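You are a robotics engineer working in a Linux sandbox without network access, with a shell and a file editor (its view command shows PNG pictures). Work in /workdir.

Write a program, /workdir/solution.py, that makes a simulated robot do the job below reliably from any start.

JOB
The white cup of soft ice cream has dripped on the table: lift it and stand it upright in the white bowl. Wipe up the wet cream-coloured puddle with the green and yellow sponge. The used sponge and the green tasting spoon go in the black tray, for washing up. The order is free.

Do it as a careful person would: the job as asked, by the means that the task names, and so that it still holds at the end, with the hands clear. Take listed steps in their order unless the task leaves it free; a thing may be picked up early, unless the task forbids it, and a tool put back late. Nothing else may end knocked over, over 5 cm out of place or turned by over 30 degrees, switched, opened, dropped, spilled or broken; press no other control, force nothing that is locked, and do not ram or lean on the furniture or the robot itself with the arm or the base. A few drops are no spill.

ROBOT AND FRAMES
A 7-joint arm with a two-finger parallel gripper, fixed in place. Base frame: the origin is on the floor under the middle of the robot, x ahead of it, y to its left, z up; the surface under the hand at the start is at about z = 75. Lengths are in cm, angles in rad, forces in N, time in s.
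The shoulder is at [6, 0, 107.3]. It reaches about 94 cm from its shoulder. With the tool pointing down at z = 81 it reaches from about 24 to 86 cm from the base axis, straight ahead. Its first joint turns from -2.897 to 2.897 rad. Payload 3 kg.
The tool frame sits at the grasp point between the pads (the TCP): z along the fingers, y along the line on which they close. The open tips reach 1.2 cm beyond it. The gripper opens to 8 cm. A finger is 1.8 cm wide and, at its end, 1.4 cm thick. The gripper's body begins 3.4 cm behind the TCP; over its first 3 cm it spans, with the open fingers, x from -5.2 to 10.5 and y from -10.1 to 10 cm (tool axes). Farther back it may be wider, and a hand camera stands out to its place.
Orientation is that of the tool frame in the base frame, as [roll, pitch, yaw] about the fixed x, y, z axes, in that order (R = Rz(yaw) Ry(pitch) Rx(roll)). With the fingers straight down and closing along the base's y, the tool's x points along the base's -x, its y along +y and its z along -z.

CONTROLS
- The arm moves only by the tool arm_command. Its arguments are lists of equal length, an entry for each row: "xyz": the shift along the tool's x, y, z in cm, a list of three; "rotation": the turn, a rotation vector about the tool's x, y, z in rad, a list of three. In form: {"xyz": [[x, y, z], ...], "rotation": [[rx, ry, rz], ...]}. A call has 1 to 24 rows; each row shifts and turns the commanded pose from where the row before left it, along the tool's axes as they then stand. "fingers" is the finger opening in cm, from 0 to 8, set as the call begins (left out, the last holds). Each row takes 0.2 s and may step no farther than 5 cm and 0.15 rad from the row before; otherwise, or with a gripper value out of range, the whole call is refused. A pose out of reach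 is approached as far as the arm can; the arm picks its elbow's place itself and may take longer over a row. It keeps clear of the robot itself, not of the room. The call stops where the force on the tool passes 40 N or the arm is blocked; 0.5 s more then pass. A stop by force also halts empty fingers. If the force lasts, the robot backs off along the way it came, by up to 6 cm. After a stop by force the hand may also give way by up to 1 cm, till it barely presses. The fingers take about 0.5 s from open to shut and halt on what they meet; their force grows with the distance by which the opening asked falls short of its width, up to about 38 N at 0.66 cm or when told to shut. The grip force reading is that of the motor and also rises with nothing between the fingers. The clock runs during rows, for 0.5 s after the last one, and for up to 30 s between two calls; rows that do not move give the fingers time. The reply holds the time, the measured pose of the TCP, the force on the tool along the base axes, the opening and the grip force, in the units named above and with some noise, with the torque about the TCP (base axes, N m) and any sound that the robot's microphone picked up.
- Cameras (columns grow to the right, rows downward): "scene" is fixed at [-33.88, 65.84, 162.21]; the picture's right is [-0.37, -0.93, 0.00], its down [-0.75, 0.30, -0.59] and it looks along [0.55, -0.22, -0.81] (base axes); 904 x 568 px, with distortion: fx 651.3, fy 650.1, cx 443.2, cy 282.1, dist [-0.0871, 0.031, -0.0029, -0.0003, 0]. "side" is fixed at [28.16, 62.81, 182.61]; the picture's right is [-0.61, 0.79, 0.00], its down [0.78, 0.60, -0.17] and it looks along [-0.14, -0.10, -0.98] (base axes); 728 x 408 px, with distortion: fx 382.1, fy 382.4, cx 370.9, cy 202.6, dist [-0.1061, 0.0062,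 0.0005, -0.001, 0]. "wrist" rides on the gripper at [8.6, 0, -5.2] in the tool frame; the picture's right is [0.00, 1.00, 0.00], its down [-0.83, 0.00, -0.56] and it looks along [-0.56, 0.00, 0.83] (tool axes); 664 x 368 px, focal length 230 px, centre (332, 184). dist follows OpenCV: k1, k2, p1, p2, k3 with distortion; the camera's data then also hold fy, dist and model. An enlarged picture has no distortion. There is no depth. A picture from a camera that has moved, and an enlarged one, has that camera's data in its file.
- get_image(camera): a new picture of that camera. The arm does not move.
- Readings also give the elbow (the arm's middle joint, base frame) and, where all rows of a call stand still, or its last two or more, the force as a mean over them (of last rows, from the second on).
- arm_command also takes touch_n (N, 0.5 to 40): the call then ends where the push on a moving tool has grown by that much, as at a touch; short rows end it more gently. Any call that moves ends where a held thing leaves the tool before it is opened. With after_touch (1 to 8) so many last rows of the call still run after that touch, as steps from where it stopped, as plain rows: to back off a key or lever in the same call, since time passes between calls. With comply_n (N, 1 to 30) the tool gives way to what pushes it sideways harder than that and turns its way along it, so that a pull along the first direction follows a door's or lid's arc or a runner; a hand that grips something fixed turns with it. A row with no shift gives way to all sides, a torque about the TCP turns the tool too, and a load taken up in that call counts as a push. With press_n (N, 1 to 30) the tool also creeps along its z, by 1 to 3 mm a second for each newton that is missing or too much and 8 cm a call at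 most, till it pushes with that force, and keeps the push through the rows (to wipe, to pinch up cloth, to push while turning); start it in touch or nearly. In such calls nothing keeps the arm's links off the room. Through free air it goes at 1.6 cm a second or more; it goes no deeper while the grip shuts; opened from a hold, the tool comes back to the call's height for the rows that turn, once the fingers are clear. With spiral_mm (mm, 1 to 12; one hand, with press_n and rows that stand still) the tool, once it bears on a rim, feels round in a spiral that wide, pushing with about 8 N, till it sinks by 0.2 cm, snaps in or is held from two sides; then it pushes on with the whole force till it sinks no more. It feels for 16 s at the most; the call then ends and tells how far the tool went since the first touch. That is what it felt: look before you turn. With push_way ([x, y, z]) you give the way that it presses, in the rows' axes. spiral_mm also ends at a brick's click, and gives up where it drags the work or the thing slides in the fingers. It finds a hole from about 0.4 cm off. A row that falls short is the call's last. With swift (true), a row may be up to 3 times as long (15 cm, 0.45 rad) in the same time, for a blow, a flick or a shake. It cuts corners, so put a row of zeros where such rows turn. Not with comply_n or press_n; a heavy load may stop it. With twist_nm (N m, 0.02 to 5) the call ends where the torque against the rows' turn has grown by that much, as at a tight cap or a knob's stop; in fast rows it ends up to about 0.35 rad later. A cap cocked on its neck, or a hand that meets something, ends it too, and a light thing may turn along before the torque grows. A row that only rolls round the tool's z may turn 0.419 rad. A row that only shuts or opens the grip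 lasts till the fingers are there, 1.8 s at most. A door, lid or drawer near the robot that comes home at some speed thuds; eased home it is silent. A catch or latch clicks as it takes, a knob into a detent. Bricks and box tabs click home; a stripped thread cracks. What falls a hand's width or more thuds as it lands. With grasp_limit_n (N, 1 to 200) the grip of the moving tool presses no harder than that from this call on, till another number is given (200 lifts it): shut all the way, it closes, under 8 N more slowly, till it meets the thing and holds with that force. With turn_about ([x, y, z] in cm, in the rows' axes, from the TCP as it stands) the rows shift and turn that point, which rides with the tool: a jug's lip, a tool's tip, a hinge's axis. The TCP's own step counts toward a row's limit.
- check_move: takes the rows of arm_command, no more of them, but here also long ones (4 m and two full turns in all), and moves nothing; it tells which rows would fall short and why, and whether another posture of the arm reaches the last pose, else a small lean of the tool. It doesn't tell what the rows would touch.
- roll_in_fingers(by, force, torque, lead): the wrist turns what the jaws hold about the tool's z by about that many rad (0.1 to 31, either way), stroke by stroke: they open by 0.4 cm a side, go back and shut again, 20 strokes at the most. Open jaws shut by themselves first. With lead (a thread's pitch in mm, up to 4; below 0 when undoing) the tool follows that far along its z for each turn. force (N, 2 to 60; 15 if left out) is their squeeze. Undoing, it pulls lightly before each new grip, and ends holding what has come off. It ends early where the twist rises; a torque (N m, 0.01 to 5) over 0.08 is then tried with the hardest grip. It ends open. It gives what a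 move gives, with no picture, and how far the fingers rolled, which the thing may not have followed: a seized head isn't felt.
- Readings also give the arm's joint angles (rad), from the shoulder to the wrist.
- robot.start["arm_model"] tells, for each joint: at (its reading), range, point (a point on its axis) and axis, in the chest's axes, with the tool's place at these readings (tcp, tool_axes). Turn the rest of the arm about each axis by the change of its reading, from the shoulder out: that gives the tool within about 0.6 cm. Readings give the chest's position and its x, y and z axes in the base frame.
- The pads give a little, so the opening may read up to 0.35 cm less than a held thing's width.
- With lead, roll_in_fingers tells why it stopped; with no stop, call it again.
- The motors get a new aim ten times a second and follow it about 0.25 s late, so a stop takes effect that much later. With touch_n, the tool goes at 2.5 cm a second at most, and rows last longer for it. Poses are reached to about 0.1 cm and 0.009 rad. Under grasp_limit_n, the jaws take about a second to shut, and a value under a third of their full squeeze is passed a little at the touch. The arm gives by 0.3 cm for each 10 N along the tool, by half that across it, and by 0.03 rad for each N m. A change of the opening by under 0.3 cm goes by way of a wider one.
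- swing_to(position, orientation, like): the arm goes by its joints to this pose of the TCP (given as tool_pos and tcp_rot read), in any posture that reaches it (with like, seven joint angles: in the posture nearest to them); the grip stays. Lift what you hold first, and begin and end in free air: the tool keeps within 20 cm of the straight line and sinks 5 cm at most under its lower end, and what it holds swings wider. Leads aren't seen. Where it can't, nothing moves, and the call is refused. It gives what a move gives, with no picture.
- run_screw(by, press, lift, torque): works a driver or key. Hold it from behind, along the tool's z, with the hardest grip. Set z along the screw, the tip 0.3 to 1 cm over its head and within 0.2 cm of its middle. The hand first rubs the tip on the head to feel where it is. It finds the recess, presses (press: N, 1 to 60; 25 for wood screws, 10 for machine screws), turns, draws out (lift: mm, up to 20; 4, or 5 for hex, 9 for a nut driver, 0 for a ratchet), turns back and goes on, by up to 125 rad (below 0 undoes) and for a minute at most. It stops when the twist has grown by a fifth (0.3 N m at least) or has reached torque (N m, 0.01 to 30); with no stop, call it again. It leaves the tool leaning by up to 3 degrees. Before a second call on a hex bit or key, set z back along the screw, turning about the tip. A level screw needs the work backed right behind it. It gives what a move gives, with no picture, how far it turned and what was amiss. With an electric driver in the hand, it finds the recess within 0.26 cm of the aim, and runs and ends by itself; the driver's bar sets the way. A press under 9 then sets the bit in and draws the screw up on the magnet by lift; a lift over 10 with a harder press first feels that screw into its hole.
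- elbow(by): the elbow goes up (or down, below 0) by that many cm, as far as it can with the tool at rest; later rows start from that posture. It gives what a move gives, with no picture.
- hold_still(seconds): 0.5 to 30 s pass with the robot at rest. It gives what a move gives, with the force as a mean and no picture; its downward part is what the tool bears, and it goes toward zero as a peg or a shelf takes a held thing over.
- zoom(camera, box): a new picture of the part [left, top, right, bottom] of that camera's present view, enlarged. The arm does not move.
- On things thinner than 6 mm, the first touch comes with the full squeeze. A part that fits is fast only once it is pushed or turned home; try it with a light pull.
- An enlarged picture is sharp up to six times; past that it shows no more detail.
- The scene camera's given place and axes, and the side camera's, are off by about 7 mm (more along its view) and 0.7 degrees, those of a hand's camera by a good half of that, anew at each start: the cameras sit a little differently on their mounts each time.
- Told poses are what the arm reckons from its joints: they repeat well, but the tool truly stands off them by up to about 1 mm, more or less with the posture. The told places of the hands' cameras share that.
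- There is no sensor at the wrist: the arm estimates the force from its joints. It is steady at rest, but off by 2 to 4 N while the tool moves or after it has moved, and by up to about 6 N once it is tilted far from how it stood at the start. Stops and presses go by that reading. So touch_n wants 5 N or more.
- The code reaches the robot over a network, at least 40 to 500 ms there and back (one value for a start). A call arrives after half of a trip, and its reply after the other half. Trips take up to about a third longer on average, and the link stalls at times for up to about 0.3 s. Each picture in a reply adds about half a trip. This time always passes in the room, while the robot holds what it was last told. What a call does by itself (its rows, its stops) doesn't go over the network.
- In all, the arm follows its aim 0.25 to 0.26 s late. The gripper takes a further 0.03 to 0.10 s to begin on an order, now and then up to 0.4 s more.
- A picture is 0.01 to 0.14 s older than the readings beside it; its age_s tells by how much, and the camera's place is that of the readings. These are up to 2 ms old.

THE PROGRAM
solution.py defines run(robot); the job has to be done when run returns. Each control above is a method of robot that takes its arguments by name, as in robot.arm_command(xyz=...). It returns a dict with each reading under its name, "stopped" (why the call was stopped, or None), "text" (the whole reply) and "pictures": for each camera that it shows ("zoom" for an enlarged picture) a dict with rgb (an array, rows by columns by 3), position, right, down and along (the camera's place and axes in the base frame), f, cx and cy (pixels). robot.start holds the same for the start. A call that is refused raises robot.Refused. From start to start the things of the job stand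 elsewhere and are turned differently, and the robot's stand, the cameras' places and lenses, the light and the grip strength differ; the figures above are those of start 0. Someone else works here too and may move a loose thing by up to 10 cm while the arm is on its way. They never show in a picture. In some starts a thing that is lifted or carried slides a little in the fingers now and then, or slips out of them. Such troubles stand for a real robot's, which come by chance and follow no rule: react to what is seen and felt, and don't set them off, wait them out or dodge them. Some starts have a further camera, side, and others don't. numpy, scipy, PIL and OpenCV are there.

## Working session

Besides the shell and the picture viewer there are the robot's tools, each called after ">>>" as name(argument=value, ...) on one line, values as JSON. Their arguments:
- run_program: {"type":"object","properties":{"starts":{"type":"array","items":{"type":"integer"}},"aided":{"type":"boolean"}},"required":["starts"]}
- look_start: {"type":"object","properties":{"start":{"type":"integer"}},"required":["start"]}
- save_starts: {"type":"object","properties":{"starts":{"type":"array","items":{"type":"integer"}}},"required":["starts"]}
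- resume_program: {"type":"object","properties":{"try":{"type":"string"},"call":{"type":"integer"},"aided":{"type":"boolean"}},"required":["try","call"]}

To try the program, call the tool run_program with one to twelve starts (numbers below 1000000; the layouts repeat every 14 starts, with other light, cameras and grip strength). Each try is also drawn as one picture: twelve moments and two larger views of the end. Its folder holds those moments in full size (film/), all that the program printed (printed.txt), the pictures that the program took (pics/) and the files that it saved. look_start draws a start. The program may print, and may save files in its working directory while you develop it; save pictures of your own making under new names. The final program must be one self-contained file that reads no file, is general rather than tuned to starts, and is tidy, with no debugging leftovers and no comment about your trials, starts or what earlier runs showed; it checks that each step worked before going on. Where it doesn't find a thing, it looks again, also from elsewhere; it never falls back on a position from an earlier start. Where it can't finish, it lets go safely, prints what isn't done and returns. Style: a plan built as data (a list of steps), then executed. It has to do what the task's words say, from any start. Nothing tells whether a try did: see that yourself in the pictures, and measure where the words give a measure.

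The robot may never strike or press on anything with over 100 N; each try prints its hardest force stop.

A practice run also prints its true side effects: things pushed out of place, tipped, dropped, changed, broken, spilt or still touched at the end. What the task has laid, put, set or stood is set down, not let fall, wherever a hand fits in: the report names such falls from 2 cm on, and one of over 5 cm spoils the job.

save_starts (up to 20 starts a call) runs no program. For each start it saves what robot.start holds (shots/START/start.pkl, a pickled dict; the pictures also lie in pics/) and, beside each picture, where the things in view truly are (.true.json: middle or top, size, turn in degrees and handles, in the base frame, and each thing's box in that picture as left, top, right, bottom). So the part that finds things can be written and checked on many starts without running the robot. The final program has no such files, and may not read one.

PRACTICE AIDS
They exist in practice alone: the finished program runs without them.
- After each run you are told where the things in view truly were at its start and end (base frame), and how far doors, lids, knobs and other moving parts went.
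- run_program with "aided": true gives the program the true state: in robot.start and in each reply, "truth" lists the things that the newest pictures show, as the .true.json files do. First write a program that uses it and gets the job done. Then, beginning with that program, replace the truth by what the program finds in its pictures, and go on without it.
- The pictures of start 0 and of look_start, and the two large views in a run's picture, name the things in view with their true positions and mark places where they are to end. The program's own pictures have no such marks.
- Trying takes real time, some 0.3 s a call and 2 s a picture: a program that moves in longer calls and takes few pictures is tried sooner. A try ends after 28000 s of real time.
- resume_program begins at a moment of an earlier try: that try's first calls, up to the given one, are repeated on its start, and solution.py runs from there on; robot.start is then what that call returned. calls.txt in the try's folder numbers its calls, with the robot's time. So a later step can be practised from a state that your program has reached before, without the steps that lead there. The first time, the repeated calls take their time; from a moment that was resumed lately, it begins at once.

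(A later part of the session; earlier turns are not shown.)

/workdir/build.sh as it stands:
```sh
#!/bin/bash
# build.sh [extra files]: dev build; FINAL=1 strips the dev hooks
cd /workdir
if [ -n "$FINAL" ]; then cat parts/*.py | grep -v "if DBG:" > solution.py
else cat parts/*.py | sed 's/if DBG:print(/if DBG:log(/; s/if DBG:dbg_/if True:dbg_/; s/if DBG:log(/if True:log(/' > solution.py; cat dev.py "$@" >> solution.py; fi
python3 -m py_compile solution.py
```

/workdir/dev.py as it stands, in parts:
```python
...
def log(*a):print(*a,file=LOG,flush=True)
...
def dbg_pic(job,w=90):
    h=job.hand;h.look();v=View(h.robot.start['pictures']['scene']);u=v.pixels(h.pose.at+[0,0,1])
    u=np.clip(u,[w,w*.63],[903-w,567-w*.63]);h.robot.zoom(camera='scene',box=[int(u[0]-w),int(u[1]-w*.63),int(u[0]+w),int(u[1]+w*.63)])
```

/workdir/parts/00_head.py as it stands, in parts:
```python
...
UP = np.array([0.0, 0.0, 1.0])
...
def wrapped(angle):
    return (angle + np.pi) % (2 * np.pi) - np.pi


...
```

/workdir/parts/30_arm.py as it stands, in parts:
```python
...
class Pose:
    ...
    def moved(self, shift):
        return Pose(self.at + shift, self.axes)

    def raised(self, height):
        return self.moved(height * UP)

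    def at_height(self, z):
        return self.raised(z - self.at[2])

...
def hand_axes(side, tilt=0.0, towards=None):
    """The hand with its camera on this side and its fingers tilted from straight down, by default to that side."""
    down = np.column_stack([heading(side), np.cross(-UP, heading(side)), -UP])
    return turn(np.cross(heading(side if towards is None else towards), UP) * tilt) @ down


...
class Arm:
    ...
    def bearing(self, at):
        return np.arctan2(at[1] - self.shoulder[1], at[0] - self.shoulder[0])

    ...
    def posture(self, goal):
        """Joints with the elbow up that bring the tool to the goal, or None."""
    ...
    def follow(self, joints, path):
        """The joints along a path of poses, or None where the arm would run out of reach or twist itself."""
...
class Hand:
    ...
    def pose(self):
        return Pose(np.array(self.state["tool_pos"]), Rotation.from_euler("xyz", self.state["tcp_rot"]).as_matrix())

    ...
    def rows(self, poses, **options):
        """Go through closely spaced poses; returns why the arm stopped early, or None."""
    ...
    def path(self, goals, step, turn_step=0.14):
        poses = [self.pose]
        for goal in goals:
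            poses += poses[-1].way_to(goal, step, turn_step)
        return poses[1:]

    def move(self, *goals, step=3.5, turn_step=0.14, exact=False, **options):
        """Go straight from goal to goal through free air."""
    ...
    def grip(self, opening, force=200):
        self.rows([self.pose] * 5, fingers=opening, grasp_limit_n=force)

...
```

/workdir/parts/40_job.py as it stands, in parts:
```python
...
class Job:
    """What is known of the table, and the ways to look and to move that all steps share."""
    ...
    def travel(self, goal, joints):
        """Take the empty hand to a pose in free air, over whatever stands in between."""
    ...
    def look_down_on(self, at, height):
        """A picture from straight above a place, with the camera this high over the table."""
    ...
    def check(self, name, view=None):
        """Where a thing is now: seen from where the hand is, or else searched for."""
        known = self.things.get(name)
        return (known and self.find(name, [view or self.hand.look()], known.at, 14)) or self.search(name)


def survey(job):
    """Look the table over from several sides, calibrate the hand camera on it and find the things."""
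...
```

```bash
cd /workdir && cat parts/20_find* parts/30_arm*
```

```text
@dataclass
class Thing:
    """Where a thing is: the middle of its foot and the way it points."""
    at: np.ndarray
    yaw: float = 0.0
    radius: float = 0.0
    points: np.ndarray = None


def evidence(views, mask, grid, z):
    """A mask's mean over the views that see each cell of the plan at height z; 0 where none does."""
    total, count = 0, 0
    for view in views:
        values, seen = view.sample(getattr(view, mask), grid.at(z))
        total, count = total + values * seen, count + seen
    return (total / np.maximum(count, 1)).astype(np.float32)


def disc(radius, grid):
    size = 2 * int(round(radius / grid.step)) + 1
    return cv2.getStructuringElement(cv2.MORPH_ELLIPSE, (size, size))


def local(points, at, yaw):
    """Points in plan, along and across a thing."""
    offset = np.asarray(points)[..., :2] - at[:2]
    return offset @ heading(yaw)[:2], offset @ heading(yaw + np.pi / 2)[:2]


def fit_outline(plan, grid, size, margin, yaws):
    """For each cell, how well a box (with no yaws, a disc) there is filled and has a clear margin, and its yaw."""
    cells = Grid((0, 0), grid.step * int((np.hypot(*size[:2]) / 2 + margin[1]) / grid.step + 1), grid.step).xy
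    scores = []
    for yaw in yaws or [0.0]:
        along, across = np.abs(local(cells, np.zeros(2), yaw))
        out = np.maximum(along - size[0] / 2, across - size[1] / 2) if yaws else np.hypot(along, across) - size[0] / 2
        inside, around = out < 0, (out > margin[0]) & (out < margin[1])
        kernel = inside / inside.sum() - around / around.sum()
        scores.append(cv2.filter2D(plan, -1, kernel.astype(np.float32) / 2, borderType=cv2.BORDER_CONSTANT))
    return np.max(scores, 0), np.array(yaws or [0.0])[np.argmax(scores, 0)]


def peaks(score, grid, least, most=4):
    """The places of a score's highest separate peaks."""
    score = score.copy()
    for _ in range(most):
        _, best, _, cell = cv2.minMaxLoc(score)
        if best < least:
            return
        yield grid.place(cell)
        cv2.circle(score, cell, int(4 / grid.step), -1, -1)


def blobs(mask, grid):
    """The points in plan of each connected part of a mask, largest first."""
    count, labels, stats, _ = cv2.connectedComponentsWithStats(mask.astype(np.uint8))
    order = sorted(range(1, count), key=lambda k: -stats[k, cv2.CC_STAT_AREA])
    return [grid.xy[labels == k] for k in order[:12]]


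def polar(view, image, middle, z, radii, angles):
    rays = np.stack([np.cos(angles), np.sin(angles), 0 * angles], -1)
    return view.sample(image, np.r_[middle[:2], z] + rays[:, None] * radii[:, None])


def fit_rim(view, middle, z, radius, thin, slack=0.2):
    """A level rim near a guess: a thin light ring, or else a light disc's edge.

    Returns its middle, its radius and the share of the circle along which it shows.
    """
    angles, step = np.linspace(0, 2 * np.pi, 90, endpoint=False), 0.025
    rows = np.arange(len(angles))
    for reach, play in ((1.0, slack), (0.25, 0.1), (0.08, 0.04)):
        radii = radius + np.arange(-100, 101) * step
        light, seen = polar(view, view.tones[1] + 2 * view.warmth * (not thin), middle, z, radii, angles)
        light = cv2.GaussianBlur(light, (0, 0), sigmaX=2, sigmaY=0.1)
        inner, outer = np.roll(light, 9 if thin else 5, 1), np.roll(light, -9 if thin else -5, 1)
        edge = (np.clip(light - inner, -0.1, 0.25) + np.clip(light - outer, -0.1, 0.15)) if thin else inner - outer
        edge = np.tanh(edge / 0.3) * seen
        shifts = np.linspace(-reach, reach, 17)
        tries = np.array(list(product(shifts, shifts, np.linspace(-play, play, 7))))
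        columns = 100 + np.rint(tries @ [np.cos(angles), np.sin(angles), 1 + 0 * angles] / step).astype(int)
        best = edge[rows, columns].sum(1).argmax()
        middle, radius = middle[:2] + tries[best, :2], radius + tries[best, 2]
    near = edge[rows[:, None], columns[best][:, None] + np.arange(-5, 6)].max(1)
    return middle, radius, float(np.mean(near > 0.25))


def find_cup(views, near, reach, table):
    """The cup of ice cream: a cream disc inside a thin white rim. Its yaw is the side where the swirl juts out."""
    grid = Grid(near, reach + 6, 0.3)
    score, _ = fit_outline(evidence(views, "cream", grid, table + CUP_RIM + 0.9), grid, (5.4, 5.4), (1.2, 2.4), None)
    found = []
    for guess in peaks(score, grid, 0.3):
        view = steepest(views, guess, table + CUP_RIM)
        middle, radius, share = fit_rim(view, guess, table + CUP_RIM, CUP_RADIUS, thin=True)
        if DBG:print('cup',guess,middle,round(radius,2),round(share,2),round(score.max(),2))
        if share > 0.55:
            found.append((share, Thing(np.r_[middle, table], swirl_side(view, middle, table + CUP_RIM), radius)))
    return max(found, key=lambda pair: pair[0])[1] if found else None


def swirl_side(view, middle, z):
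    """The direction in which the ice cream covers the rim and the dark gap inside it, seen from above."""
    angles = np.linspace(0, 2 * np.pi, 72, endpoint=False)
    light, _ = polar(view, view.tones[1], middle, z, CUP_RADIUS + np.linspace(-0.45, 0.3, 16), angles)
    warmth, _ = polar(view, view.warmth, middle, z, CUP_RADIUS + np.linspace(-0.05, 0.3, 8), angles)
    covered = light.min(1) + 4 * warmth.mean(1)
    return angles[np.argmax(sum(np.roll(covered, k) for k in range(-2, 3)))]


def steepest(views, at, z):
    """The view that has this place in sight from most nearly straight above."""
    def merit(view):
        ray = view.place - np.r_[at[:2], z]
        seen = view.sample(view.clear, Grid(at, 4, 1).at(z))[1]
        return ray[2] / np.linalg.norm(ray) + 2 * seen.mean()
    return max(views, key=merit)


def find_bowl(views, near, reach, table):
    """The bowl: a white disc with a round edge of the bowl's size."""
    grid = Grid(near, reach + 8, 0.3)
    width = 2 * BOWL_RADIUS - 0.6
    score, _ = fit_outline(evidence(views, "white", grid, table + BOWL_RIM), grid, (width, width), (0.7, 2.0), None)
    found = []
    for guess in peaks(score, grid, 0.3):
        middle, radius, share = fit_rim(steepest(views, guess, table), guess, table + BOWL_RIM, BOWL_RADIUS, thin=False)
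        if DBG:print('bowl',guess,middle,round(radius,2),round(share,2),round(score.max(),2))
        if share > 0.6:
            found.append((share, Thing(np.r_[middle, table], 0.0, radius)))
    return max(found, key=lambda pair: pair[0])[1] if found else None


def find_tray(views, near, reach, table):
    """The tray: a dark box of the tray's size, with lighter table around it."""
    size = (TRAY_SIZE[0] - 0.5, TRAY_SIZE[1] - 0.5)
    yaws = list(np.radians(np.arange(0, 180, 6)))
    for grid, margin in ((Grid(near, reach + 18, 0.6), (0.3, 2.5)), (None, (0.0, 1.5))):
        grid = grid or Grid(middle, 20, 0.25)
        dark = cv2.morphologyEx(evidence(views, "dark", grid, table + 1.2), cv2.MORPH_OPEN, disc(1.5, grid))
        score, yaw = fit_outline(dark, grid, size, margin, yaws)
        _, best, _, cell = cv2.minMaxLoc(score)
        middle, yaws = grid.place(cell), list(yaw[cell[::-1]] + np.radians(np.arange(-5, 6)))
    if DBG:print('tray',middle,best)
    return Thing(np.r_[middle, table], np.mean(yaws)) if best > 0.45 else None


def box_of(points):
    """The middle, length, width and yaw of the smallest box around points in plan."""
    middle, (length, width), degrees = cv2.minAreaRect(points.astype(np.float32))
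    if length < width:
        length, width, degrees = width, length, degrees + 90
    return np.array(middle, float), length, width, np.radians(degrees)


def find_sponge(views, near, reach, table):
    """The sponge: a block that is green or yellow from its foot to its top."""
    grid = Grid(near, reach + 7, 0.1 if reach < 20 else 0.2)
    foot, top = (evidence(views, "green_or_yellow", grid, table + z) > 0 for z in (0.3, SPONGE_SIZE[2] - 0.1))
    for points in blobs(cv2.morphologyEx((foot & top).astype(np.uint8), cv2.MORPH_OPEN, disc(1.4, grid)), grid):
        middle, length, width, yaw = box_of(points)
        filled = len(points) * grid.step ** 2 / (length * width + 1e-6)
        if DBG:print('sponge',middle,round(length,2),round(width,2),round(filled,2))
        if abs(length - SPONGE_SIZE[0]) < 1.2 and abs(width - SPONGE_SIZE[1]) < 1.0 and filled > 0.8:
            return Thing(np.r_[middle, table], yaw)
    return None


def find_spoon(views, near, reach, table):
    """The green spoon: straight, with a thin handle and a wider head, to which its yaw points."""
    grid = Grid(near, reach + 7, 0.08 if reach < 20 else 0.15)
    green = (evidence(views, "green", grid, table + 0.35) > 0).astype(np.uint8)
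    green &= 1 - cv2.dilate(cv2.erode(green, disc(1.9, grid)), disc(2.3, grid))
    for points in blobs(cv2.morphologyEx(green, cv2.MORPH_CLOSE, disc(0.25, grid)), grid):
        if len(points) * grid.step ** 2 < 5:
            break
        axis = np.linalg.eigh(np.cov(points.T))[1][:, 1]
        along, across = local(points, points.mean(0), np.arctan2(axis[1], axis[0]))
        low, high = along.min(), along.max()
        ends = [np.ptp(across[along < low + 3]), np.ptp(across[along > high - 3])]
        if DBG:print('spoon',points.mean(0),round(high-low,2),np.array(ends),round(np.ptp(across),2))
        if abs(high - low - SPOON_SIZE[0]) < 1.3 and np.ptp(across) < 3.4 and min(ends) < 0.72 * max(ends):
            axis, middle = axis * np.sign(ends[1] - ends[0]), points.mean(0) + axis * (low + high) / 2
            return Thing(np.r_[middle, table], np.arctan2(axis[1], axis[0]))
    return None


def find_puddle(views, near, reach, table):
    """The puddle: the largest solid cream patch that lies flat on the table; a dry stain is small and patchy."""
    grid = Grid(near, reach + 6, 0.15)
    cream = (evidence(views, "cream", grid, table + 0.1) > 0.25).astype(np.uint8)
    outlines, _ = cv2.findContours(cream, cv2.RETR_EXTERNAL, cv2.CHAIN_APPROX_NONE)
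    cv2.drawContours(cream, outlines, -1, 1, -1)
    for points in blobs(cv2.morphologyEx(cream, cv2.MORPH_OPEN, disc(0.6, grid)), grid):
        middle, radius = cv2.minEnclosingCircle(points.astype(np.float32))
        if DBG:print('puddle',np.array(middle),round(radius,2),round(len(points) * grid.step ** 2,1))
        if len(points) * grid.step ** 2 > 14 and radius < 8:
            return Thing(np.r_[middle, table], 0.0, radius, points)
    return None


class Setback(Exception):
    """A step didn't go as meant."""


@dataclass
class Pose:
    at: np.ndarray
    axes: np.ndarray

    def moved(self, shift):
        return Pose(self.at + shift, self.axes)

    def raised(self, height):
        return self.moved(height * UP)

    def at_height(self, z):
        return self.raised(z - self.at[2])

    def to_base(self, points):
        return self.at + points @ self.axes.T

    def to_tool(self, points):
        return (points - self.at) @ self.axes

    def way_to(self, goal, step, turn_step):
        """Evenly spaced poses on the straight way to the goal."""
        twist = Rotation.from_matrix(goal.axes @ self.axes.T).as_rotvec()
        count = max(1, int(np.ceil(max(np.linalg.norm(goal.at - self.at) / step, np.linalg.norm(twist) / turn_step))))
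        return [Pose(self.at + (goal.at - self.at) * k / count, turn(twist * k / count) @ self.axes)
                for k in range(1, count + 1)]


def hand_axes(side, tilt=0.0, towards=None):
    """The hand with its camera on this side and its fingers tilted from straight down, by default to that side."""
    down = np.column_stack([heading(side), np.cross(-UP, heading(side)), -UP])
    return turn(np.cross(heading(side if towards is None else towards), UP) * tilt) @ down


def block(*spans):
    """Points that fill a box given by its spans along x, y and z."""
    return np.array(list(product(*(np.linspace(a, b, int(abs(b - a) / 1.7) + 2) for a, b in spans))))


def fingers(opening):
    """The corners of each finger in the tool's frame."""
    outline = ((0, TIP), (1.4, TIP), (0, PALM), (2.7, PALM))
    return [np.array([[x, side * (opening / 2 + y), z] for x in (-1, 1) for y, z in outline]) for side in (-1, 1)]


HAND_BODY = np.vstack([block((-5.2, 5.2), (-10.2, 10.2), (PALM - 5, PALM)), block((5.2, 11), (-3, 3), (PALM - 4, PALM))])


@dataclass
class Obstacle:
    """An upright box with rounded corners: half its straight sides, the corners' radius and its top's z."""
    at: np.ndarray
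    yaw: float
    half: tuple
    radius: float
    top: float

    def distance(self, points):
        along, across = np.abs(local(points, self.at, self.yaw))
        beside = np.hypot(np.maximum(along - self.half[0], 0), np.maximum(across - self.half[1], 0)) - self.radius
        above = points[:, 2] - self.top
        return np.hypot(np.maximum(beside, 0), np.maximum(above, 0)) + np.minimum(np.maximum(beside, above), 0)


class Arm:
    """The arm's kinematics, to choose postures and to foresee how it follows a path."""

    def __init__(self, start):
        model, chest = start["arm_model"], np.array(start["chest position"])
        self.zero, self.limits = np.array(model["at"]), np.array(model["range"]) + [0.06, -0.06]
        self.limits[3, 0] = 0.55    # short of the stretched elbow
        self.points, self.axes = np.array(model["point"]) + chest, np.array(model["axis"])
        self.axes /= np.linalg.norm(self.axes, axis=1, keepdims=True)
        self.tool = Pose(np.array(model["tcp"]) + chest, Rotation.from_matrix(np.transpose(model["tool_axes"])).as_matrix())
        self.shoulder = self.points[0]

    def bearing(self, at):
        return np.arctan2(at[1] - self.shoulder[1], at[0] - self.shoulder[0])

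    def forward(self, joints):
        """The tool's pose, and each joint's point and axis."""
        axes, shift, points, directions = np.eye(3), np.zeros(3), [], []
        for point, axis, own in zip(self.points, self.axes, turn(self.axes * (joints - self.zero)[:, None])):
            points.append(axes @ point + shift)
            directions.append(axes @ axis)
            shift, axes = shift + axes @ (point - own @ point), axes @ own
        return Pose(axes @ self.tool.at + shift, axes @ self.tool.axes), np.array(points), np.array(directions)

    def solve(self, goal, joints, elbow_up=False, rounds=8):
        """The joints nearest to the given ones that bring the tool to the goal, or None."""
        for _ in range(rounds):
            pose, points, directions = self.forward(joints)
            error = np.r_[(goal.at - pose.at) / 30, Rotation.from_matrix(goal.axes @ pose.axes.T).as_rotvec()]
            if np.abs(error).max() < 1e-3:
                return joints
            jacobian = np.vstack([np.cross(directions, pose.at - points).T / 30, directions.T])
            jacobian[:, 2] *= not elbow_up
            change = jacobian.T @ np.linalg.solve(jacobian @ jacobian.T + 1e-4 * np.eye(6), error)
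            joints = np.clip(joints + change * min(1, 0.4 / np.abs(change).max()), *self.limits.T)
        return None

    def posture(self, goal):
        """Joints with the elbow up that bring the tool to the goal, or None."""
        bearing = self.bearing(goal.at)
        side = np.arctan2(goal.axes[0, 1], -goal.axes[1, 1])
        sideways = goal.axes[:, 2] @ heading(bearing + np.pi / 2)
        for roll in (1.5 * sideways, 3.0 * sideways):
            last = wrapped(bearing + np.pi - side - roll / 2 - self.limits[6].mean()) + self.limits[6].mean()
            joints = self.solve(goal, np.array([bearing, 0.5, 0.0, 1.9, roll, 0.6, last]), elbow_up=True, rounds=25)
            if joints is not None:
                return joints
        return None

    def follow(self, joints, path):
        """The joints along a path of poses, or None where the arm would run out of reach or twist itself."""
        pose, track = self.forward(joints)[0], []
        for goal in path:
            for pose in pose.way_to(goal, 3.0, 0.15):
                before, joints = joints, self.solve(pose, joints)
                if joints is None or np.abs(joints - before).max() > 0.5 or abs(joints[2]) > 1.1:
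                    return None
                track.append(joints)
        return track

    def clearance(self, track, obstacles, table, opening=WIDEST, load=()):
        """The least distance of hand, load, wrist and forearm from the obstacles, and of the wrist from the table."""
        hand, balls = [], []
        shape = np.vstack([HAND_BODY, *fingers(opening), *load])
        for joints in track:
            pose, points, _ = self.forward(joints)
            hand.append(pose.to_base(shape))
            balls += [pose.to_base(np.array([0, 0, -14.0])), points[6], *np.linspace(points[4], points[3], 4)]
        hand, balls = np.vstack(hand), np.array(balls)
        return min([balls[:, 2].min() - 6.5 - table]
                   + [min(o.distance(hand).min(), o.distance(balls).min() - 6.5) for o in obstacles])


class Hand:
    """The robot's controls, in terms of poses."""

    def __init__(self, robot):
        self.robot, self.state, self.camera_fix = robot, robot.start, np.zeros(6)

    @property
    def pose(self):
        return Pose(np.array(self.state["tool_pos"]), Rotation.from_euler("xyz", self.state["tcp_rot"]).as_matrix())

    @property
    def joints(self):
        return np.array(self.state["joint angles"])

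    @property
    def opening(self):
        return self.state["opening"]

    def rows(self, poses, **options):
        """Go through closely spaced poses; returns why the arm stopped early, or None."""
        steps = list(zip([self.pose] + poses, poses))
        for first in range(0, len(steps), 24):
            part = steps[first:first + 24]
            self.state = self.robot.arm_command(
                xyz=[a.to_tool(b.at).tolist() for a, b in part],
                rotation=[Rotation.from_matrix(a.axes.T @ b.axes).as_rotvec().tolist() for a, b in part], **options)
            if DBG:dbg_move(self,options)
            if self.state["stopped"]:
                return self.state["stopped"]
        return None

    def path(self, goals, step, turn_step=0.14):
        poses = [self.pose]
        for goal in goals:
            poses += poses[-1].way_to(goal, step, turn_step)
        return poses[1:]

    def move(self, *goals, step=3.5, turn_step=0.14, exact=False, **options):
        """Go straight from goal to goal through free air."""
        stopped = self.rows(self.path(goals, step, turn_step), **options)
        miss = np.linalg.norm(self.pose.at - goals[-1].at)
        if stopped or miss > 2.0:
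            raise Setback(stopped or "the arm fell short of its goal")
        if exact and miss > 0.1:
            self.move(goals[-1])

    def touch(self, goal, step, force=5.0):
        """Creep towards the goal; returns whether something was met."""
        return self.rows(self.path([goal], step), touch_n=force) is not None

    def swing(self, goal, joints):
        self.state = self.robot.swing_to(position=goal.at.tolist(), like=joints.tolist(),
                                         orientation=Rotation.from_matrix(goal.axes).as_euler("xyz").tolist())
        if DBG:dbg_move(self,'swing')
        if self.state["stopped"]:
            raise Setback(self.state["stopped"])

    def grip(self, opening, force=200):
        self.rows([self.pose] * 5, fingers=opening, grasp_limit_n=force)

    def look(self, camera="wrist", hidden=()):
        picture = self.robot.get_image(camera=camera)["pictures"][camera]
        if camera != "wrist":
            return View(picture, hidden=hidden)
        own = [self.pose.to_base(corners * [1.2, 1, 1] + [0, 0, 0.2]) for corners in fingers(self.opening)]
        return View(picture, self.camera_fix, [*own, *hidden])
```

```bash
cd /workdir && cat parts/40_job* && ls runs && cat montage.py && cat t_find.py
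```

```text
FINDERS = {"cup": find_cup, "bowl": find_bowl, "spoon": find_spoon, "sponge": find_sponge,
           "tray": find_tray, "puddle": find_puddle}


class Job:
    """What is known of the table, and the ways to look and to move that all steps share."""

    def __init__(self, robot):
        self.hand, self.arm = Hand(robot), Arm(robot.start)
        self.table, self.things, self.others = TABLE_HEIGHT, {}, []
        self.middle = None

    def obstacles(self, *without):
        """All that stands on the table, but for the things named."""
        shapes = {"cup": ((0, 0), CUP_RADIUS + 0.2, CUP_TOP), "bowl": ((0, 0), BOWL_RADIUS, BOWL_RIM + 0.1),
                  "spoon": ((4.2, 0), 1.2, 0.8), "sponge": ((4.0, 2.5), 0.5, 3.5), "tray": ((11, 6.5), 1.5, TRAY_SIZE[2])}
        known = [(self.things[name], *shape) for name, shape in shapes.items() if name in self.things and name not in without]
        return self.others + [Obstacle(t.at, t.yaw, half, radius, t.at[2] + top) for t, half, radius, top in known]

    def clearance(self, track, *without, **options):
        return self.arm.clearance(track, self.obstacles(*without), self.table, **options)

    def rise(self, height):
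        """Bring the tool straight up to at least this height over the table."""
        pose = self.hand.pose
        if pose.at[2] < self.table + height - 0.5:
            self.hand.move(pose.at_height(self.table + height))

    def travel(self, goal, joints):
        """Take the empty hand to a pose in free air, over whatever stands in between."""
        if len(self.hand.pose.way_to(goal, 3, 0.2)) == 1:
            return self.hand.move(goal)
        for height in (0, 18, 24, 32):
            ends = [pose.at_height(max(pose.at[2], self.table + height)) for pose in (self.hand.pose, goal)]
            up, down = self.arm.follow(self.hand.joints, ends[:1]), self.arm.follow(joints, ends[1:])
            if not (up and down):
                continue
            track = np.linspace(up[-1], down[-1], 12)
            lowest = min(self.arm.forward(q)[0].at[2] for q in track)
            if lowest > self.table + 7 and self.clearance(track) > 3:
                self.rise(height)
                self.hand.swing(ends[1], down[-1])
                if ends[1].at[2] > goal.at[2]:
                    self.hand.move(goal)
                return
        raise Setback("no clear way for the arm")

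    def look_down_on(self, at, height):
        """A picture from straight above a place, with the camera this high over the table."""
        bearing = self.arm.bearing(at)
        for back, (offset, tilt) in product((0, 6, 12), ((-0.8, 0.6), (-1.4, 0.6), (0.0, 0.6), (-1.4, 0.0))):
            axes = hand_axes(bearing + offset, tilt)
            goal = Pose(np.r_[at[:2], self.table + height] - back * heading(bearing) - axes @ CAMERA, axes)
            joints = self.arm.posture(goal)
            if joints is not None and self.clearance([joints]) > 2.5:
                self.travel(goal, joints)
                return self.hand.look()
        raise Setback("no place to look from")

    def find(self, name, views, near, reach):
        """Look for a thing in these views and note where it is."""
        if name == "puddle" and "cup" in self.things:
            cup = self.things["cup"].at + block((-3.4, 3.4), (-3.4, 3.4), (CUP_RIM - 1, CUP_TOP))
            views = [View(view.picture, view.fix, [*view.hidden, cup]) for view in views]
        thing = FINDERS[name](views, near, reach, self.table)
        if DBG:print('FOUND',name,len(views),thing and (thing.at,round(np.degrees(thing.yaw)),round(thing.radius,2)))
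        if thing:
            self.things[name] = thing
        return thing

    def search(self, name):
        """Find a thing afresh: from above its last place, then in the fixed cameras, then from all around."""
        places = [self.things.pop(name).at] if name in self.things else []
        if places and self.find(name, [self.look_down_on(places[0], 36)], places[0], 18):
            return self.things[name]
        for camera in sorted(set(self.hand.robot.start["pictures"]) - {"wrist"}):
            rough = self.find(name, [self.hand.look(camera)], self.middle, 45)
            if rough and self.find(name, [self.look_down_on(rough.at, 32)], rough.at, 18):
                return self.things[name]
            self.things.pop(name, None)
        bearing = self.arm.bearing(self.middle)
        for shift in [0] + [18 * heading(bearing + k * np.pi / 2) for k in range(4)]:
            if self.find(name, [self.look_down_on(self.middle + shift, 44)], self.middle + shift, 35):
                return self.things[name]
        raise Setback(f"the {name} is nowhere to be seen")

    def check(self, name, view=None):
        """Where a thing is now: seen from where the hand is, or else searched for."""
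        known = self.things.get(name)
        return (known and self.find(name, [view or self.hand.look()], known.at, 14)) or self.search(name)


def survey(job):
    """Look the table over from several sides, calibrate the hand camera on it and find the things."""
    hand, scene = job.hand, View(job.hand.robot.start["pictures"]["scene"])
    aim = scene.on_level(scene.centre, job.table)[0]
    rough = [thing.at for name in ("cup", "bowl", "sponge", "spoon", "tray") if (thing := job.find(name, [scene], aim, 55))]
    job.middle = np.mean(rough, 0) if len(rough) > 2 else aim
    bearing = job.arm.bearing(job.middle)
    out = np.clip(apart(job.middle, job.arm.shoulder), 50, 65)
    views = []
    for side, tilt, back, height in SURVEY:
        at = np.r_[(job.arm.shoulder + (out - back) * heading(bearing))[:2], job.table + height]
        goal = Pose(at, hand_axes(bearing + side, tilt))
        if not views:
            hand.move(Pose(at, hand.pose.axes), fingers=WIDEST)
        job.travel(goal, job.arm.posture(goal))
        views.append(hand.look())
    hand.camera_fix, job.table, agreeing = calibrate(views, job.middle, job.table)
    if DBG:print('CAL',hand.camera_fix,job.table,agreeing)
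    views = [View(view.picture, hand.camera_fix, view.hidden) for view in views]
    for name in FINDERS:
        any(job.find(name, some, job.middle, 45) for some in [views] + [[view] for view in views[::-1]])


def cup_grasps(job, cup):
    """Tilted grasps just under the cup's rim, the deepest first. The palm stays clear of the swirl."""
    bearing, grasps = job.arm.bearing(cup.at), []
    for offset, tilt in product(np.radians(np.arange(0, -171, -10)), np.radians([50, 44])):
        axes = hand_axes(bearing + offset, tilt)
        from_swirl = abs(wrapped(bearing + offset + np.pi - cup.yaw))
        room = np.interp(np.degrees(from_swirl), [0, 20, 60, 90], [4.2, 4.15, 3.4, 2.9]) + 0.35
        grasp = Pose(cup.at + (CUP_RIM - 0.2) * UP - axes @ [0.6, 0, room + PALM], axes)
        grasps.append((room + 0.1 * abs(offset + 0.9) - 0.3 * tilt, grasp))
    return [grasp for _, grasp in sorted(grasps, key=lambda pair: pair[0])]


def way_to_bowl(job, joints, foot):
    """Poses over the bowl and in it for a hand that holds the cup with its foot at this point of the tool's frame."""
    pose, bowl = job.arm.forward(joints)[0], job.things["bowl"]
    now = np.arctan2(pose.axes[1, 2], pose.axes[0, 2])
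    sides = job.arm.bearing(bowl.at) + np.radians([-40, -30, -55, -20, -70, -10, -90, 0])
    for side in sides:
        axes = turn(UP * (side - now)) @ pose.axes
        down = Pose(bowl.at + BOWL_FLOOR * UP - axes @ foot, axes)
        over = down.raised(CUP_LIFT - BOWL_FLOOR)
        track = job.arm.follow(joints, [pose.at_height(over.at[2]), over, down])
        if track and job.clearance(track, "cup") > 0.3:
            return over, down
    return None


def plan_cup(job):
    """The best grasp of the cup from which the arm can also reach the bowl, and the posture above it."""
    cup = job.things["cup"]
    for grasp in cup_grasps(job, cup):
        joints = job.arm.posture(grasp)
        track = joints is not None and job.arm.follow(joints, [grasp.raised(CUP_HOVER)])
        if track and job.clearance([joints], "cup") > 0.3 and way_to_bowl(job, joints, grasp.to_tool(cup.at)):
            return grasp, track[-1]
    raise Setback("no grasp of the cup reaches the bowl")


def stand_cup_in_bowl(job):
    hand = job.hand
    for name in ("bowl", "cup"):
        job.check(name, job.look_down_on(job.things[name].at, 28))
    grasp, joints = plan_cup(job)
    job.travel(grasp.raised(CUP_HOVER), joints)
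    foot = grasp.to_tool(job.things["cup"].at)
    for height in (4, 0):
        cup = job.check("cup")
        grasp = Pose(cup.at - grasp.axes @ foot, grasp.axes)
        hand.move(grasp.raised(height), step=2, exact=True)
    if DBG:dbg_pic(job)
    hand.grip(0, CUP_GRIP)
    if DBG:dbg_pic(job)
    foot = hand.pose.to_tool(cup.at)
    hand.move(hand.pose.raised(CUP_LIFT), step=1.5)
    if DBG:dbg_pic(job)
    over, down = way_to_bowl(job, hand.joints, foot)
    hand.move(over, step=2.5, turn_step=0.1, exact=True)
    if DBG:dbg_pic(job)
    hand.move(down.raised(0.6), step=1.5)
    hand.touch(down, 0.15, 6)
    if DBG:dbg_pic(job)
    hand.grip(WIDEST)
    hand.move(hand.pose.moved(-2 * down.axes[:, 2]), down.raised(CUP_HOVER), step=1.5)
    if DBG:dbg_pic(job)
    job.things["cup"] = Thing(job.things["bowl"].at + BOWL_FLOOR * UP)


002_start2
003_start2
004_start11
004_start13
004_start14
004_start15
004_start2
004_start3
004_start4
004_start7
005_start2
import sys,cv2,numpy as np
out=sys.argv[1]; cols=int(sys.argv[2]); w=int(sys.argv[3])
ims=[]
for f in sys.argv[4:]:
    im=cv2.imread(f)
    if im is None: continue
    im=cv2.resize(im,(w,int(im.shape[0]*w/im.shape[1])),interpolation=cv2.INTER_AREA if im.shape[1]>w else cv2.INTER_CUBIC)
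    cv2.putText(im,f[-28:],(4,14),0,0.45,(0,255,255),1)
    ims.append(im)
h=max(i.shape[0] for i in ims)
ims=[np.pad(i,((0,h-i.shape[0]),(0,0),(0,0))) for i in ims]
while len(ims)%cols: ims.append(np.zeros_like(ims[0]))
cv2.imwrite(out,np.vstack([np.hstack(ims[i:i+cols]) for i in range(0,len(ims),cols)]))
import pickle,time,sys
exec(''.join(open('parts/'+f).read() for f in ('00_head.py','10_view.py','20_find.py')))
DBG=len(sys.argv)>1
np.set_printoptions(precision=2,suppress=True,linewidth=190)
def fingers(p,rot,o=8):
    R=Rotation.from_euler('xyz',rot).as_matrix()
    return [np.array(p)+np.array([[x,s*(o/2+y),z] for x in(-1.2,1.2) for y,z in((-.3,1.5),(1.7,1.5),(-.3,-3.6),(3.0,-3.6))])@R.T for s in(-1,1)]
N={'cup':'small white ice cream cup','bowl':'sundae bowl','spoon':'tasting spoon','sponge':'sponge','tray':'serving tray','puddle':None}
def truth(st):
    T={t['name']:t for t in st['truth']}
    T['tasting spoon']=min([t for t in st['truth'] if t['name']=='tasting spoon'],key=lambda t:t['centre'][0]);return T
def err(k,f,T):
    if f is None:return f'{k} NONE'
    if k=='puddle':return f'{k} {f.at[:2].round(1)} r{f.radius:.1f}'
    t=T[N[k]];e=f.at[:2]-t['centre'][:2];y=np.degrees(f.yaw)
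    if k=='sponge':
        c=np.array(t['corners'])[:,:2];d=[c[1]-c[0],c[2]-c[1]];d=max(d,key=np.linalg.norm);y=(y-np.degrees(np.arctan2(d[1],d[0]))+90)%180-90
    elif k=='tray':y=(y-t['yaw'])%180-90
    else:y=(y-t['yaw']+180)%360-180
    return f'{k} {e[0]:+.2f} {e[1]:+.2f}'+(f' y{y:.0f}' if k!='bowl' else '')+(f' r{f.radius:.2f}' if f.radius else '')
if __name__=='__main__':
  for s in [int(a) for a in sys.argv[1:]] or [2,3,4,7,11,13,14,15]:
    o=pickle.load(open(f'runs/004_start{s}/out.pkl','rb'));V=o['views'];T=truth(o['start'])
    mk=lambda v:View(v['pic'],o['fix']['wrist'],fingers(v['tool_pos'],v['tcp_rot']))
    vs=[mk(V[i]) for i in (0,1,2,3,5)];t=time.time()
    print(s,'survey',' | '.join(err(k,globals()['find_'+k](vs,[27,60],45,75.),T) for k in N),round(time.time()-t,1))
    print(s,'close ',' | '.join(err(k,globals()['find_'+k]([mk([v for v in V if v['tag']==(N[k] or 's4')][0])],T[N[k]]['centre'] if N[k] else [30,62],12,75.),T) for k in N))
    print(s,'scene ',' | '.join(err(k,globals()['find_'+k]([View(o['start']['pictures']['scene'])],[27,60],45,75.),T) for k in N))
```

View /workdir/start0/pics/000_scene.png

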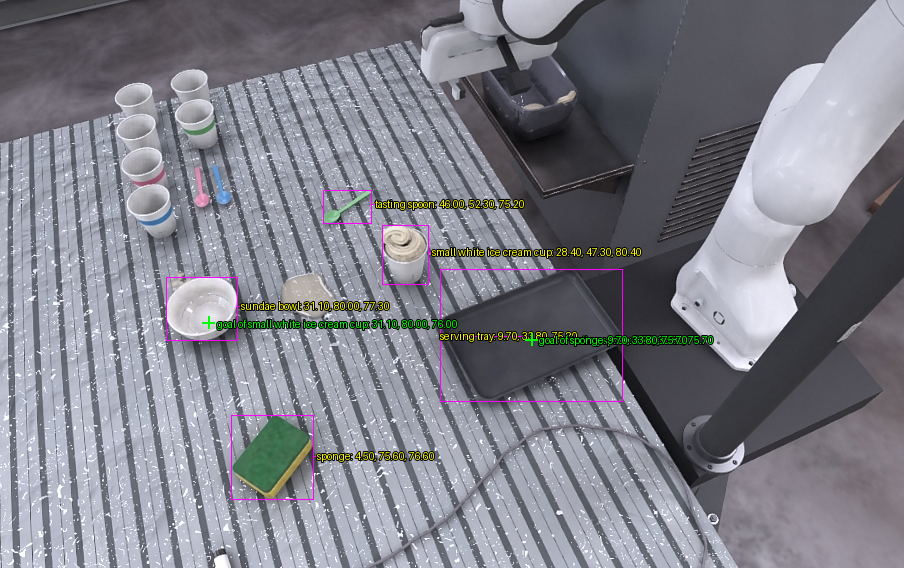

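```bash
cd /workdir && cat runs/005_start2/log.txt | cut -c1-260 | tail -40; cat runs/005_start2/calls.txt | tail -12 | cut -c1-200; cat show_truth.py
```

```text
bowl [10.76  9.8 ] [10.88  8.54] 5.44 0.36 0.54
bowl [2.66 9.5 ] [2.39 8.58] 5.83 0.32 0.54
bowl [ 6.86 10.7 ] [7.28 9.75] 5.65 0.19 0.54
FOUND bowl 5 (array([45.  , 80.71, 74.99]), 0, np.float64(5.55))
spoon [42.82 33.94] 10.85 [2.71 1.35] 2.71
FOUND spoon 5 (array([42.25, 33.42, 74.99]), 42, 0.0)
sponge [21.23 75.11] 9.52 6.34 0.96
FOUND sponge 5 (array([21.23, 75.11, 74.99]), 96, 0.0)
tray [12.51 54.05] 0.5644637942314148
FOUND tray 5 (array([12.51, 54.05, 74.99]), 78, 0.0)
puddle [34.69 64.42] 4.53 44.6
FOUND puddle 5 (array([34.69, 64.42, 74.99]), 0, 4.53)
 22.1 [41.07, 79.44, 93.86] q [1.2, 1.1, -0.0, 0.7, -0.6, 0.9, -2.0] F [0.6, -0.8, -2.1] o 8.01 0.0 swing 
bowl [44.9  80.61] [45.   80.63] 5.55 1.0 0.74
bowl [38.3  65.31] [37.49 64.48] 5.44 0.28 0.74
FOUND bowl 1 (array([45.  , 80.63, 74.99]), 0, np.float64(5.55))
 25.9 [26.08, 44.47, 93.84] q [1.2, -0.0, 0.0, 2.5, -1.2, 0.5, -1.2] F [1.1, -1.3, -1.9] o 8.01 0.1 swing 
cup [29.94 45.45] [30.15 45.6 ] 3.55 0.96 0.55
cup [33.54 58.95] [33.12 59.37] 3.4 0.64 0.55
cup [19.74 52.65] [19.57 53.85] 3.76 0.1 0.55
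cup [25.74 33.15] [24.93 33.18] 3.79 0.33 0.55
FOUND cup 1 (array([30.15, 45.6 , 74.99]), 280, np.float64(3.55))
 27.6 [29.86, 45.54, 91.57] q [1.2, 0.2, 0.0, 2.4, -1.4, 0.8, -0.8] F [0.0, -0.4, -2.1] o 8.01 0.1 swing 
cup [29.95 45.4 ] [30.13 45.61] 3.56 0.97 0.6
cup [34.15 58.9 ] [33.31 59.44] 3.55 0.58 0.6
cup [29.35 36.1 ] [30.07 34.99] 3.81 0.33 0.6
cup [38.05 49.3 ] [38.73 49.41] 3.53 0.47 0.6
FOUND cup 1 (array([30.13, 45.61, 74.99]), 275, np.float64(3.56))
 29.1 [29.86, 45.6, 85.59] q [1.2, 0.3, 0.0, 2.4, -1.5, 0.8, -0.6] F [0.4, -0.8, -1.3] o 8.01 0.2  
cup [30.23 45.41] [30.12 45.51] 3.57 0.93 0.58
cup [33.53 57.11] [33.37 58.26] 3.49 0.77 0.58
FOUND cup 1 (array([30.12, 45.51, 74.99]), 265, np.float64(3.57))
 30.5 [29.89, 45.55, 81.62] q [1.2, 0.4, 0.0, 2.3, -1.6, 0.8, -0.5] F [1.3, -0.6, -1.1] o 8.01 0.1  
 33.3 [29.89, 45.56, 81.6] q [1.2, 0.4, 0.0, 2.3, -1.6, 0.8, -0.5] F [1.3, -0.1, -1.1] o 6.66 9.6 {'fingers': 0, 'grasp_limit_n': 12.0}  cup[30.3, 45.6, 80.4]t0y89.0 mean force: [1.33, -0.16, -1.22]
 35.2 [29.83, 45.49, 87.83] q [1.2, 0.2, 0.1, 2.4, -1.5, 0.8, -0.7] F [0.4, 0.1, -3.6] o 6.66 9.9   cup[30.3, 45.5, 86.6]t0y89.0
 39.2 [44.79, 80.64, 87.87] q [1.0, 1.2, 0.2, 0.8, -1.2, 0.6, -1.8] F [0.8, 0.2, -3.4] o 6.66 10.1   cup[45.2, 80.8, 86.7]t1y121.0
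 40.9 [44.76, 80.62, 83.24] q [1.1, 1.4, 0.2, 0.7, -1.2, 0.5, -1.8] F [0.7, 0.6, -2.9] o 6.66 10.6   cup[45.1, 80.8, 82.0]t0y122.0
 42.5 [44.78, 80.55, 82.49] q [1.1, 1.4, 0.2, 0.7, -1.2, 0.5, -1.8] F [0.7, 0.0, -4.2] o 6.66 9.9 {'touch_n': 6}  cup[45.2, 80.7, 81.3]t0y121.0
 44.5 [44.78, 80.56, 82.5] q [1.1, 1.4, 0.2, 0.7, -1.2, 0.5, -1.8] F [0.9, 0.0, -2.7] o 8.01 0.1 {'fingers': 8.0, 'grasp_limit_n': 200}  cup[45.2, 80.7, 81.1]t0y121.0 mean force: [0.81, 0.07, -2.81]
 46.7 [44.84, 80.5, 92.6] q [1.0, 1.1, 0.2, 0.9, -1.2, 0.6, -1.8] F [0.2, -0.9, -1.8] o 8.01 0.1  
28 35.4 s zoom
29 39.2 s arm_command
30 39.3 s get_image
31 39.5 s zoom
32 40.9 s arm_command
33 42.5 s arm_command
34 42.5 s get_image
35 42.7 s zoom
36 44.5 s arm_command
37 46.7 s arm_command
38 46.8 s get_image
39 46.9 s zoom
import json,pickle,sys,numpy as np
for s in map(int,sys.argv[1:]):
    d=pickle.load(open(f'shots/{s}/start.pkl','rb'))
    print('---',s,d['tool_pos'],d['tcp_rot'],d['joint angles'],d['chest position'],{c:(np.round(p['position']).tolist(),p['rgb'].shape[:2],p['f']) for c,p in d['pictures'].items()})
    seen={}
    for c in d['pictures']:
        for t in json.load(open(f'shots/{s}/pics/000_{c}.true.json'))['things']:
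            seen.setdefault(t['name'],t)
    for n,t in seen.items():
        if 'moves' in t:
            if 'lever' in n: print('   ',n,t['centre'])
            continue
        print('   ',n,{k:v for k,v in t.items() if k not in('name','box')})
```

```bash
cd /workdir && cat > e.py <<'EOF'
def run(robot):
    job=Job(robot);survey(job);hand=job.hand
    pud=job.things['puddle']
    job.check('puddle',job.look_down_on(pud.at,26));pud=job.things['puddle']
    sp=job.check('sponge',job.look_down_on(job.things['sponge'].at,26))
    for side in (sp.yaw,sp.yaw+np.pi):
        g=Pose(sp.at+2.6*UP,hand_axes(side));q=job.arm.posture(g);log('side',side,q)
        if q is not None and abs(q[6]+0.8)<1.7:break
    job.travel(g.raised(8),job.arm.follow(q,[g.raised(8)])[-1])
    sp=job.check('sponge');g=Pose(sp.at+2.6*UP,g.axes)
    hand.move(g,step=2,exact=True);dbg_pic(job)
    hand.grip(0,15);dbg_pic(job)
    hand.move(g.raised(8),step=2);dbg_pic(job)
    ax=hand_axes(job.arm.bearing(pud.at)+np.pi) if abs(wrapped(side-job.arm.bearing(pud.at)))>1.57 else hand_axes(job.arm.bearing(pud.at))
    ax=g.axes
    a=Pose(pud.at+2.6*UP+ax[:,1]*7,ax)
    hand.move(hand.pose.at_height(90),a.at_height(90),a.raised(0.4));dbg_pic(job)
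    hand.rows([hand.pose]*8,press_n=6);dbg_pic(job)
    for k in range(3):
        p=hand.pose;hand.rows(hand.path([p.moved(ax[:,1]*14*(-1)**(k+1))],1.0),press_n=6);dbg_pic(job)
    hand.move(hand.pose.raised(14));dbg_pic(job)
EOF
./build.sh e.py
```

```text
(no output)
```

>>> run_program(starts=[0], aided=true)

```text
start 0: the program ran to its end; ended at 68 s after 45 calls; force stops 0; side effects: sponge is still touched; picture: runs/006_start0/film.png
truly, at the start (base frame, cm): small white ice cream cup middle [28.4, 47.3, 80.4], turned -133.0 degrees; sundae bowl middle [31.1, 80.0, 77.3], turned -39.0 degrees; tasting spoon middle [46.0, 52.3, 75.2], turned 113.0 degrees; serving tray middle [9.7, 33.8, 75.8], turned -177.0 degrees; sponge middle [4.5, 75.6, 76.6]; upper right head knob middle [64.3, -3.9, 103.8], turned to 0.0 degrees (shut 0.0, open 180.0); reset key middle [54.2, -7.7, 114.8], slid to -0.0 (shut 0.0, open 0.2); lower right head knob middle [64.3, -3.9, 94.7], turned to 0.0 degrees (shut 0.0, open 180.0); vanilla lever middle [69.5, 1.5, 111.0], turned to -0.0 degrees (shut 0.0, open 40.0); firm key middle [56.5, -7.7, 114.8], slid to -0.0 (shut 0.0, open 0.2); soft key middle [58.8, -7.7, 114.8], slid to -0.0 (shut 0.0, open 0.2)
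truly, at the end (base frame, cm): small white ice cream cup middle [28.4, 47.3, 80.4], turned -133.0 degrees; sundae bowl middle [31.1, 80.0, 77.3], turned -39.0 degrees; tasting spoon middle [46.0, 52.3, 75.2], turned 113.0 degrees; serving tray middle [9.7, 33.8, 75.8], turned -177.0 degrees; sponge middle [35.3, 68.3, 89.6]; blue striped paper cup middle [54.0, 84.5, 78.6], turned -30.0 degrees; tasting spoon middle [60.3, 72.9, 75.2], turned -179.0 degrees; tasting spoon middle [61.1, 76.5, 75.2], turned 177.0 degrees; pink striped paper cup middle [64.0, 84.5, 78.6], turned -80.0 degrees; green striped paper cup middle [74.0, 73.5, 78.6], turned 70.0 degrees; paper cup middle [74.0, 84.5, 78.6], turned -130.0 degrees
truly, parts that move: upper right head knob turns from 0 (shut) to 180 (open) degrees: 0 at the start, 0 to 0 on the way, 0 at the end; reset key slides from 0 (shut) to 2 (open) mm: -0 at the start, -0 to -0 on the way, -0 at the end; lower right head knob turns from 0 (shut) to 180 (open) degrees: 0 at the start, 0 to 0 on the way, 0 at the end; vanilla lever turns from 0 (shut) to 40 (open) degrees: -0 at the start, -0 to -0 on the way, -0 at the end; firm key slides from 0 (shut) to 2 (open) mm: -0 at the start, -0 to -0 on the way, -0 at the end; soft key slides from 0 (shut) to 2 (open) mm: -0 at the start, -0 to -0 on the way, -0 at the end
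```

```bash
cd /workdir && grep -v '^cup \[\|^bowl \[' runs/006_start0/log.txt | cut -c1-300 | tail -24; ls runs/006_start0/pics; python3 montage.py v/a.png 4 480 $(ls runs/006_start0/pics/*.png | tail -16)
```

```text
FOUND tray 5 (array([10.97, 35.06, 74.98]), 94, 0.0)
puddle [29.81 64.39] 4.3 43.4
FOUND puddle 5 (array([29.81, 64.39, 74.98]), 0, 4.3)
 24.5 [26.0, 62.76, 91.85] q [1.3, 0.4, 0.0, 2.0, -1.0, 0.6, -1.4] F [1.6, 0.4, -0.6] o 8.0 0.1 swing 
puddle [29.88 64.13] 4.41 48.0
FOUND puddle 1 (array([29.88, 64.13, 74.98]), 0, 4.41)
 27.3 [1.73, 72.57, 91.88] q [1.6, 0.6, 0.0, 1.7, -0.9, 0.6, -1.6] F [0.8, -0.2, -0.1] o 8.0 0.1 swing 
sponge [ 4.54 75.63] 9.4 6.38 0.96
FOUND sponge 1 (array([ 4.54, 75.63, 74.98]), 127, 0.0)
side 2.2091162924076206 None
side 5.350708945997414 [ 1.59  1.06  0.    1.18 -0.    0.9  -0.62]
 30.8 [4.58, 75.63, 85.62] q [1.6, 0.9, 0.0, 1.2, -0.0, 1.0, -0.6] F [1.1, 0.6, 0.7] o 8.0 0.1 swing 
sponge [ 4.57 75.62] 9.52 6.4 0.96
FOUND sponge 1 (array([ 4.57, 75.62, 74.98]), 127, 0.0)
 33.1 [4.46, 75.58, 77.56] q [1.6, 1.1, 0.0, 1.2, -0.0, 0.9, -0.6] F [0.2, 0.7, 0.7] o 8.0 0.1  
 34.1 [4.62, 75.62, 77.55] q [1.6, 1.1, 0.0, 1.2, -0.0, 0.9, -0.6] F [0.4, 1.9, -1.1] o 8.0 0.0  
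 39.8 [4.59, 75.66, 77.69] q [1.6, 1.1, 0.0, 1.2, -0.0, 0.9, -0.6] F [0.6, 0.1, 3.7] o 3.06 11.2 {'fingers': 0, 'grasp_limit_n': 15}  sponge[4.6, 75.7, 76.7]tNoneyNone[75.5, 75.5, 75.4, 75.5] mean force: [0.49, 0.97, 0.79]
 42.3 [4.63, 75.56, 85.44] q [1.6, 0.9, 0.0, 1.2, -0.0, 1.0, -0.6] F [0.9, 0.2, -0.6] o 2.71 12.0   sponge[4.6, 75.6, 84.1]tNoneyNone[82.9, 83.0, 82.9, 82.9]
 46.9 [24.26, 60.04, 78.11] q [1.3, 0.7, -0.0, 1.9, 0.0, 0.6, -0.9] F [0.2, -0.4, 1.6] o 2.74 11.9   sponge[24.2, 60.1, 76.9]tNoneyNone[75.7, 75.8, 75.7, 75.7]
 50.2 [24.26, 60.07, 77.53] q [1.3, 0.7, -0.0, 1.9, 0.0, 0.6, -0.9] F [-1.3, 0.9, 5.2] o 2.76 13.2 {'press_n': 6}  sponge[24.2, 60.1, 76.7]tNoneyNone[75.5, 75.5, 75.4, 75.5] mean force: [-0.36, 0.52, 3.46]
 54.9 [35.26, 68.3, 77.35] q [1.2, 1.0, 0.0, 1.3, 0.0, 0.9, -1.0] F [-5.0, -2.3, 5.7] o 2.76 13.7 {'press_n': 6}  sponge[35.1, 68.2, 76.6]tNoneyNone[75.7, 77.8, 77.8, 75.7]
 59.4 [24.47, 60.17, 77.3] q [1.3, 0.7, 0.0, 1.9, -0.0, 0.6, -0.9] F [5.7, 3.7, 5.8] o 2.76 13.8 {'press_n': 6}  sponge[24.7, 60.3, 76.6]tNoneyNone[77.8, 75.7, 75.7, 77.8]
 63.9 [35.27, 68.32, 77.31] q [1.1, 1.0, 0.0, 1.3, -0.0, 0.9, -1.0] F [-4.0, -1.9, 6.5] o 2.76 13.9 {'press_n': 6}  sponge[35.1, 68.2, 76.6]tNoneyNone[75.7, 77.8, 77.8, 75.7]
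 66.5 [35.34, 68.29, 91.03] q [1.1, 0.8, 0.1, 1.3, -0.0, 1.1, -1.0] F [0.0, 1.1, -0.1] o 2.71 12.1   sponge[35.3, 68.3, 89.6]tNoneyNone[88.5, 88.5, 88.4, 88.5]
000_scene.json
000_scene.png
000_side.json
000_side.png
000_wrist.json
000_wrist.png
004_wrist.json
004_wrist.png
006_wrist.json
006_wrist.png
009_wrist.json
009_wrist.png
011_wrist.json
011_wrist.png
014_wrist.json
014_wrist.png
017_wrist.json
017_wrist.png
019_wrist.json
019_wrist.png
022_wrist.json
022_wrist.png
025_wrist.json
025_wrist.png
026_zoom.json
026_zoom.png
029_wrist.json
029_wrist.png
030_zoom.json
030_zoom.png
032_wrist.json
032_wrist.png
033_zoom.json
033_zoom.png
036_wrist.json
036_wrist.png
037_zoom.json
037_zoom.png
039_wrist.json
039_wrist.png
040_zoom.json
040_zoom.png
043_wrist.json
043_wrist.png
044_zoom.json
044_zoom.png
046_wrist.json
046_wrist.png
047_zoom.json
047_zoom.png
050_wrist.json
050_wrist.png
051_zoom.json
051_zoom.png
054_wrist.json
054_wrist.png
055_zoom.json
055_zoom.png
```

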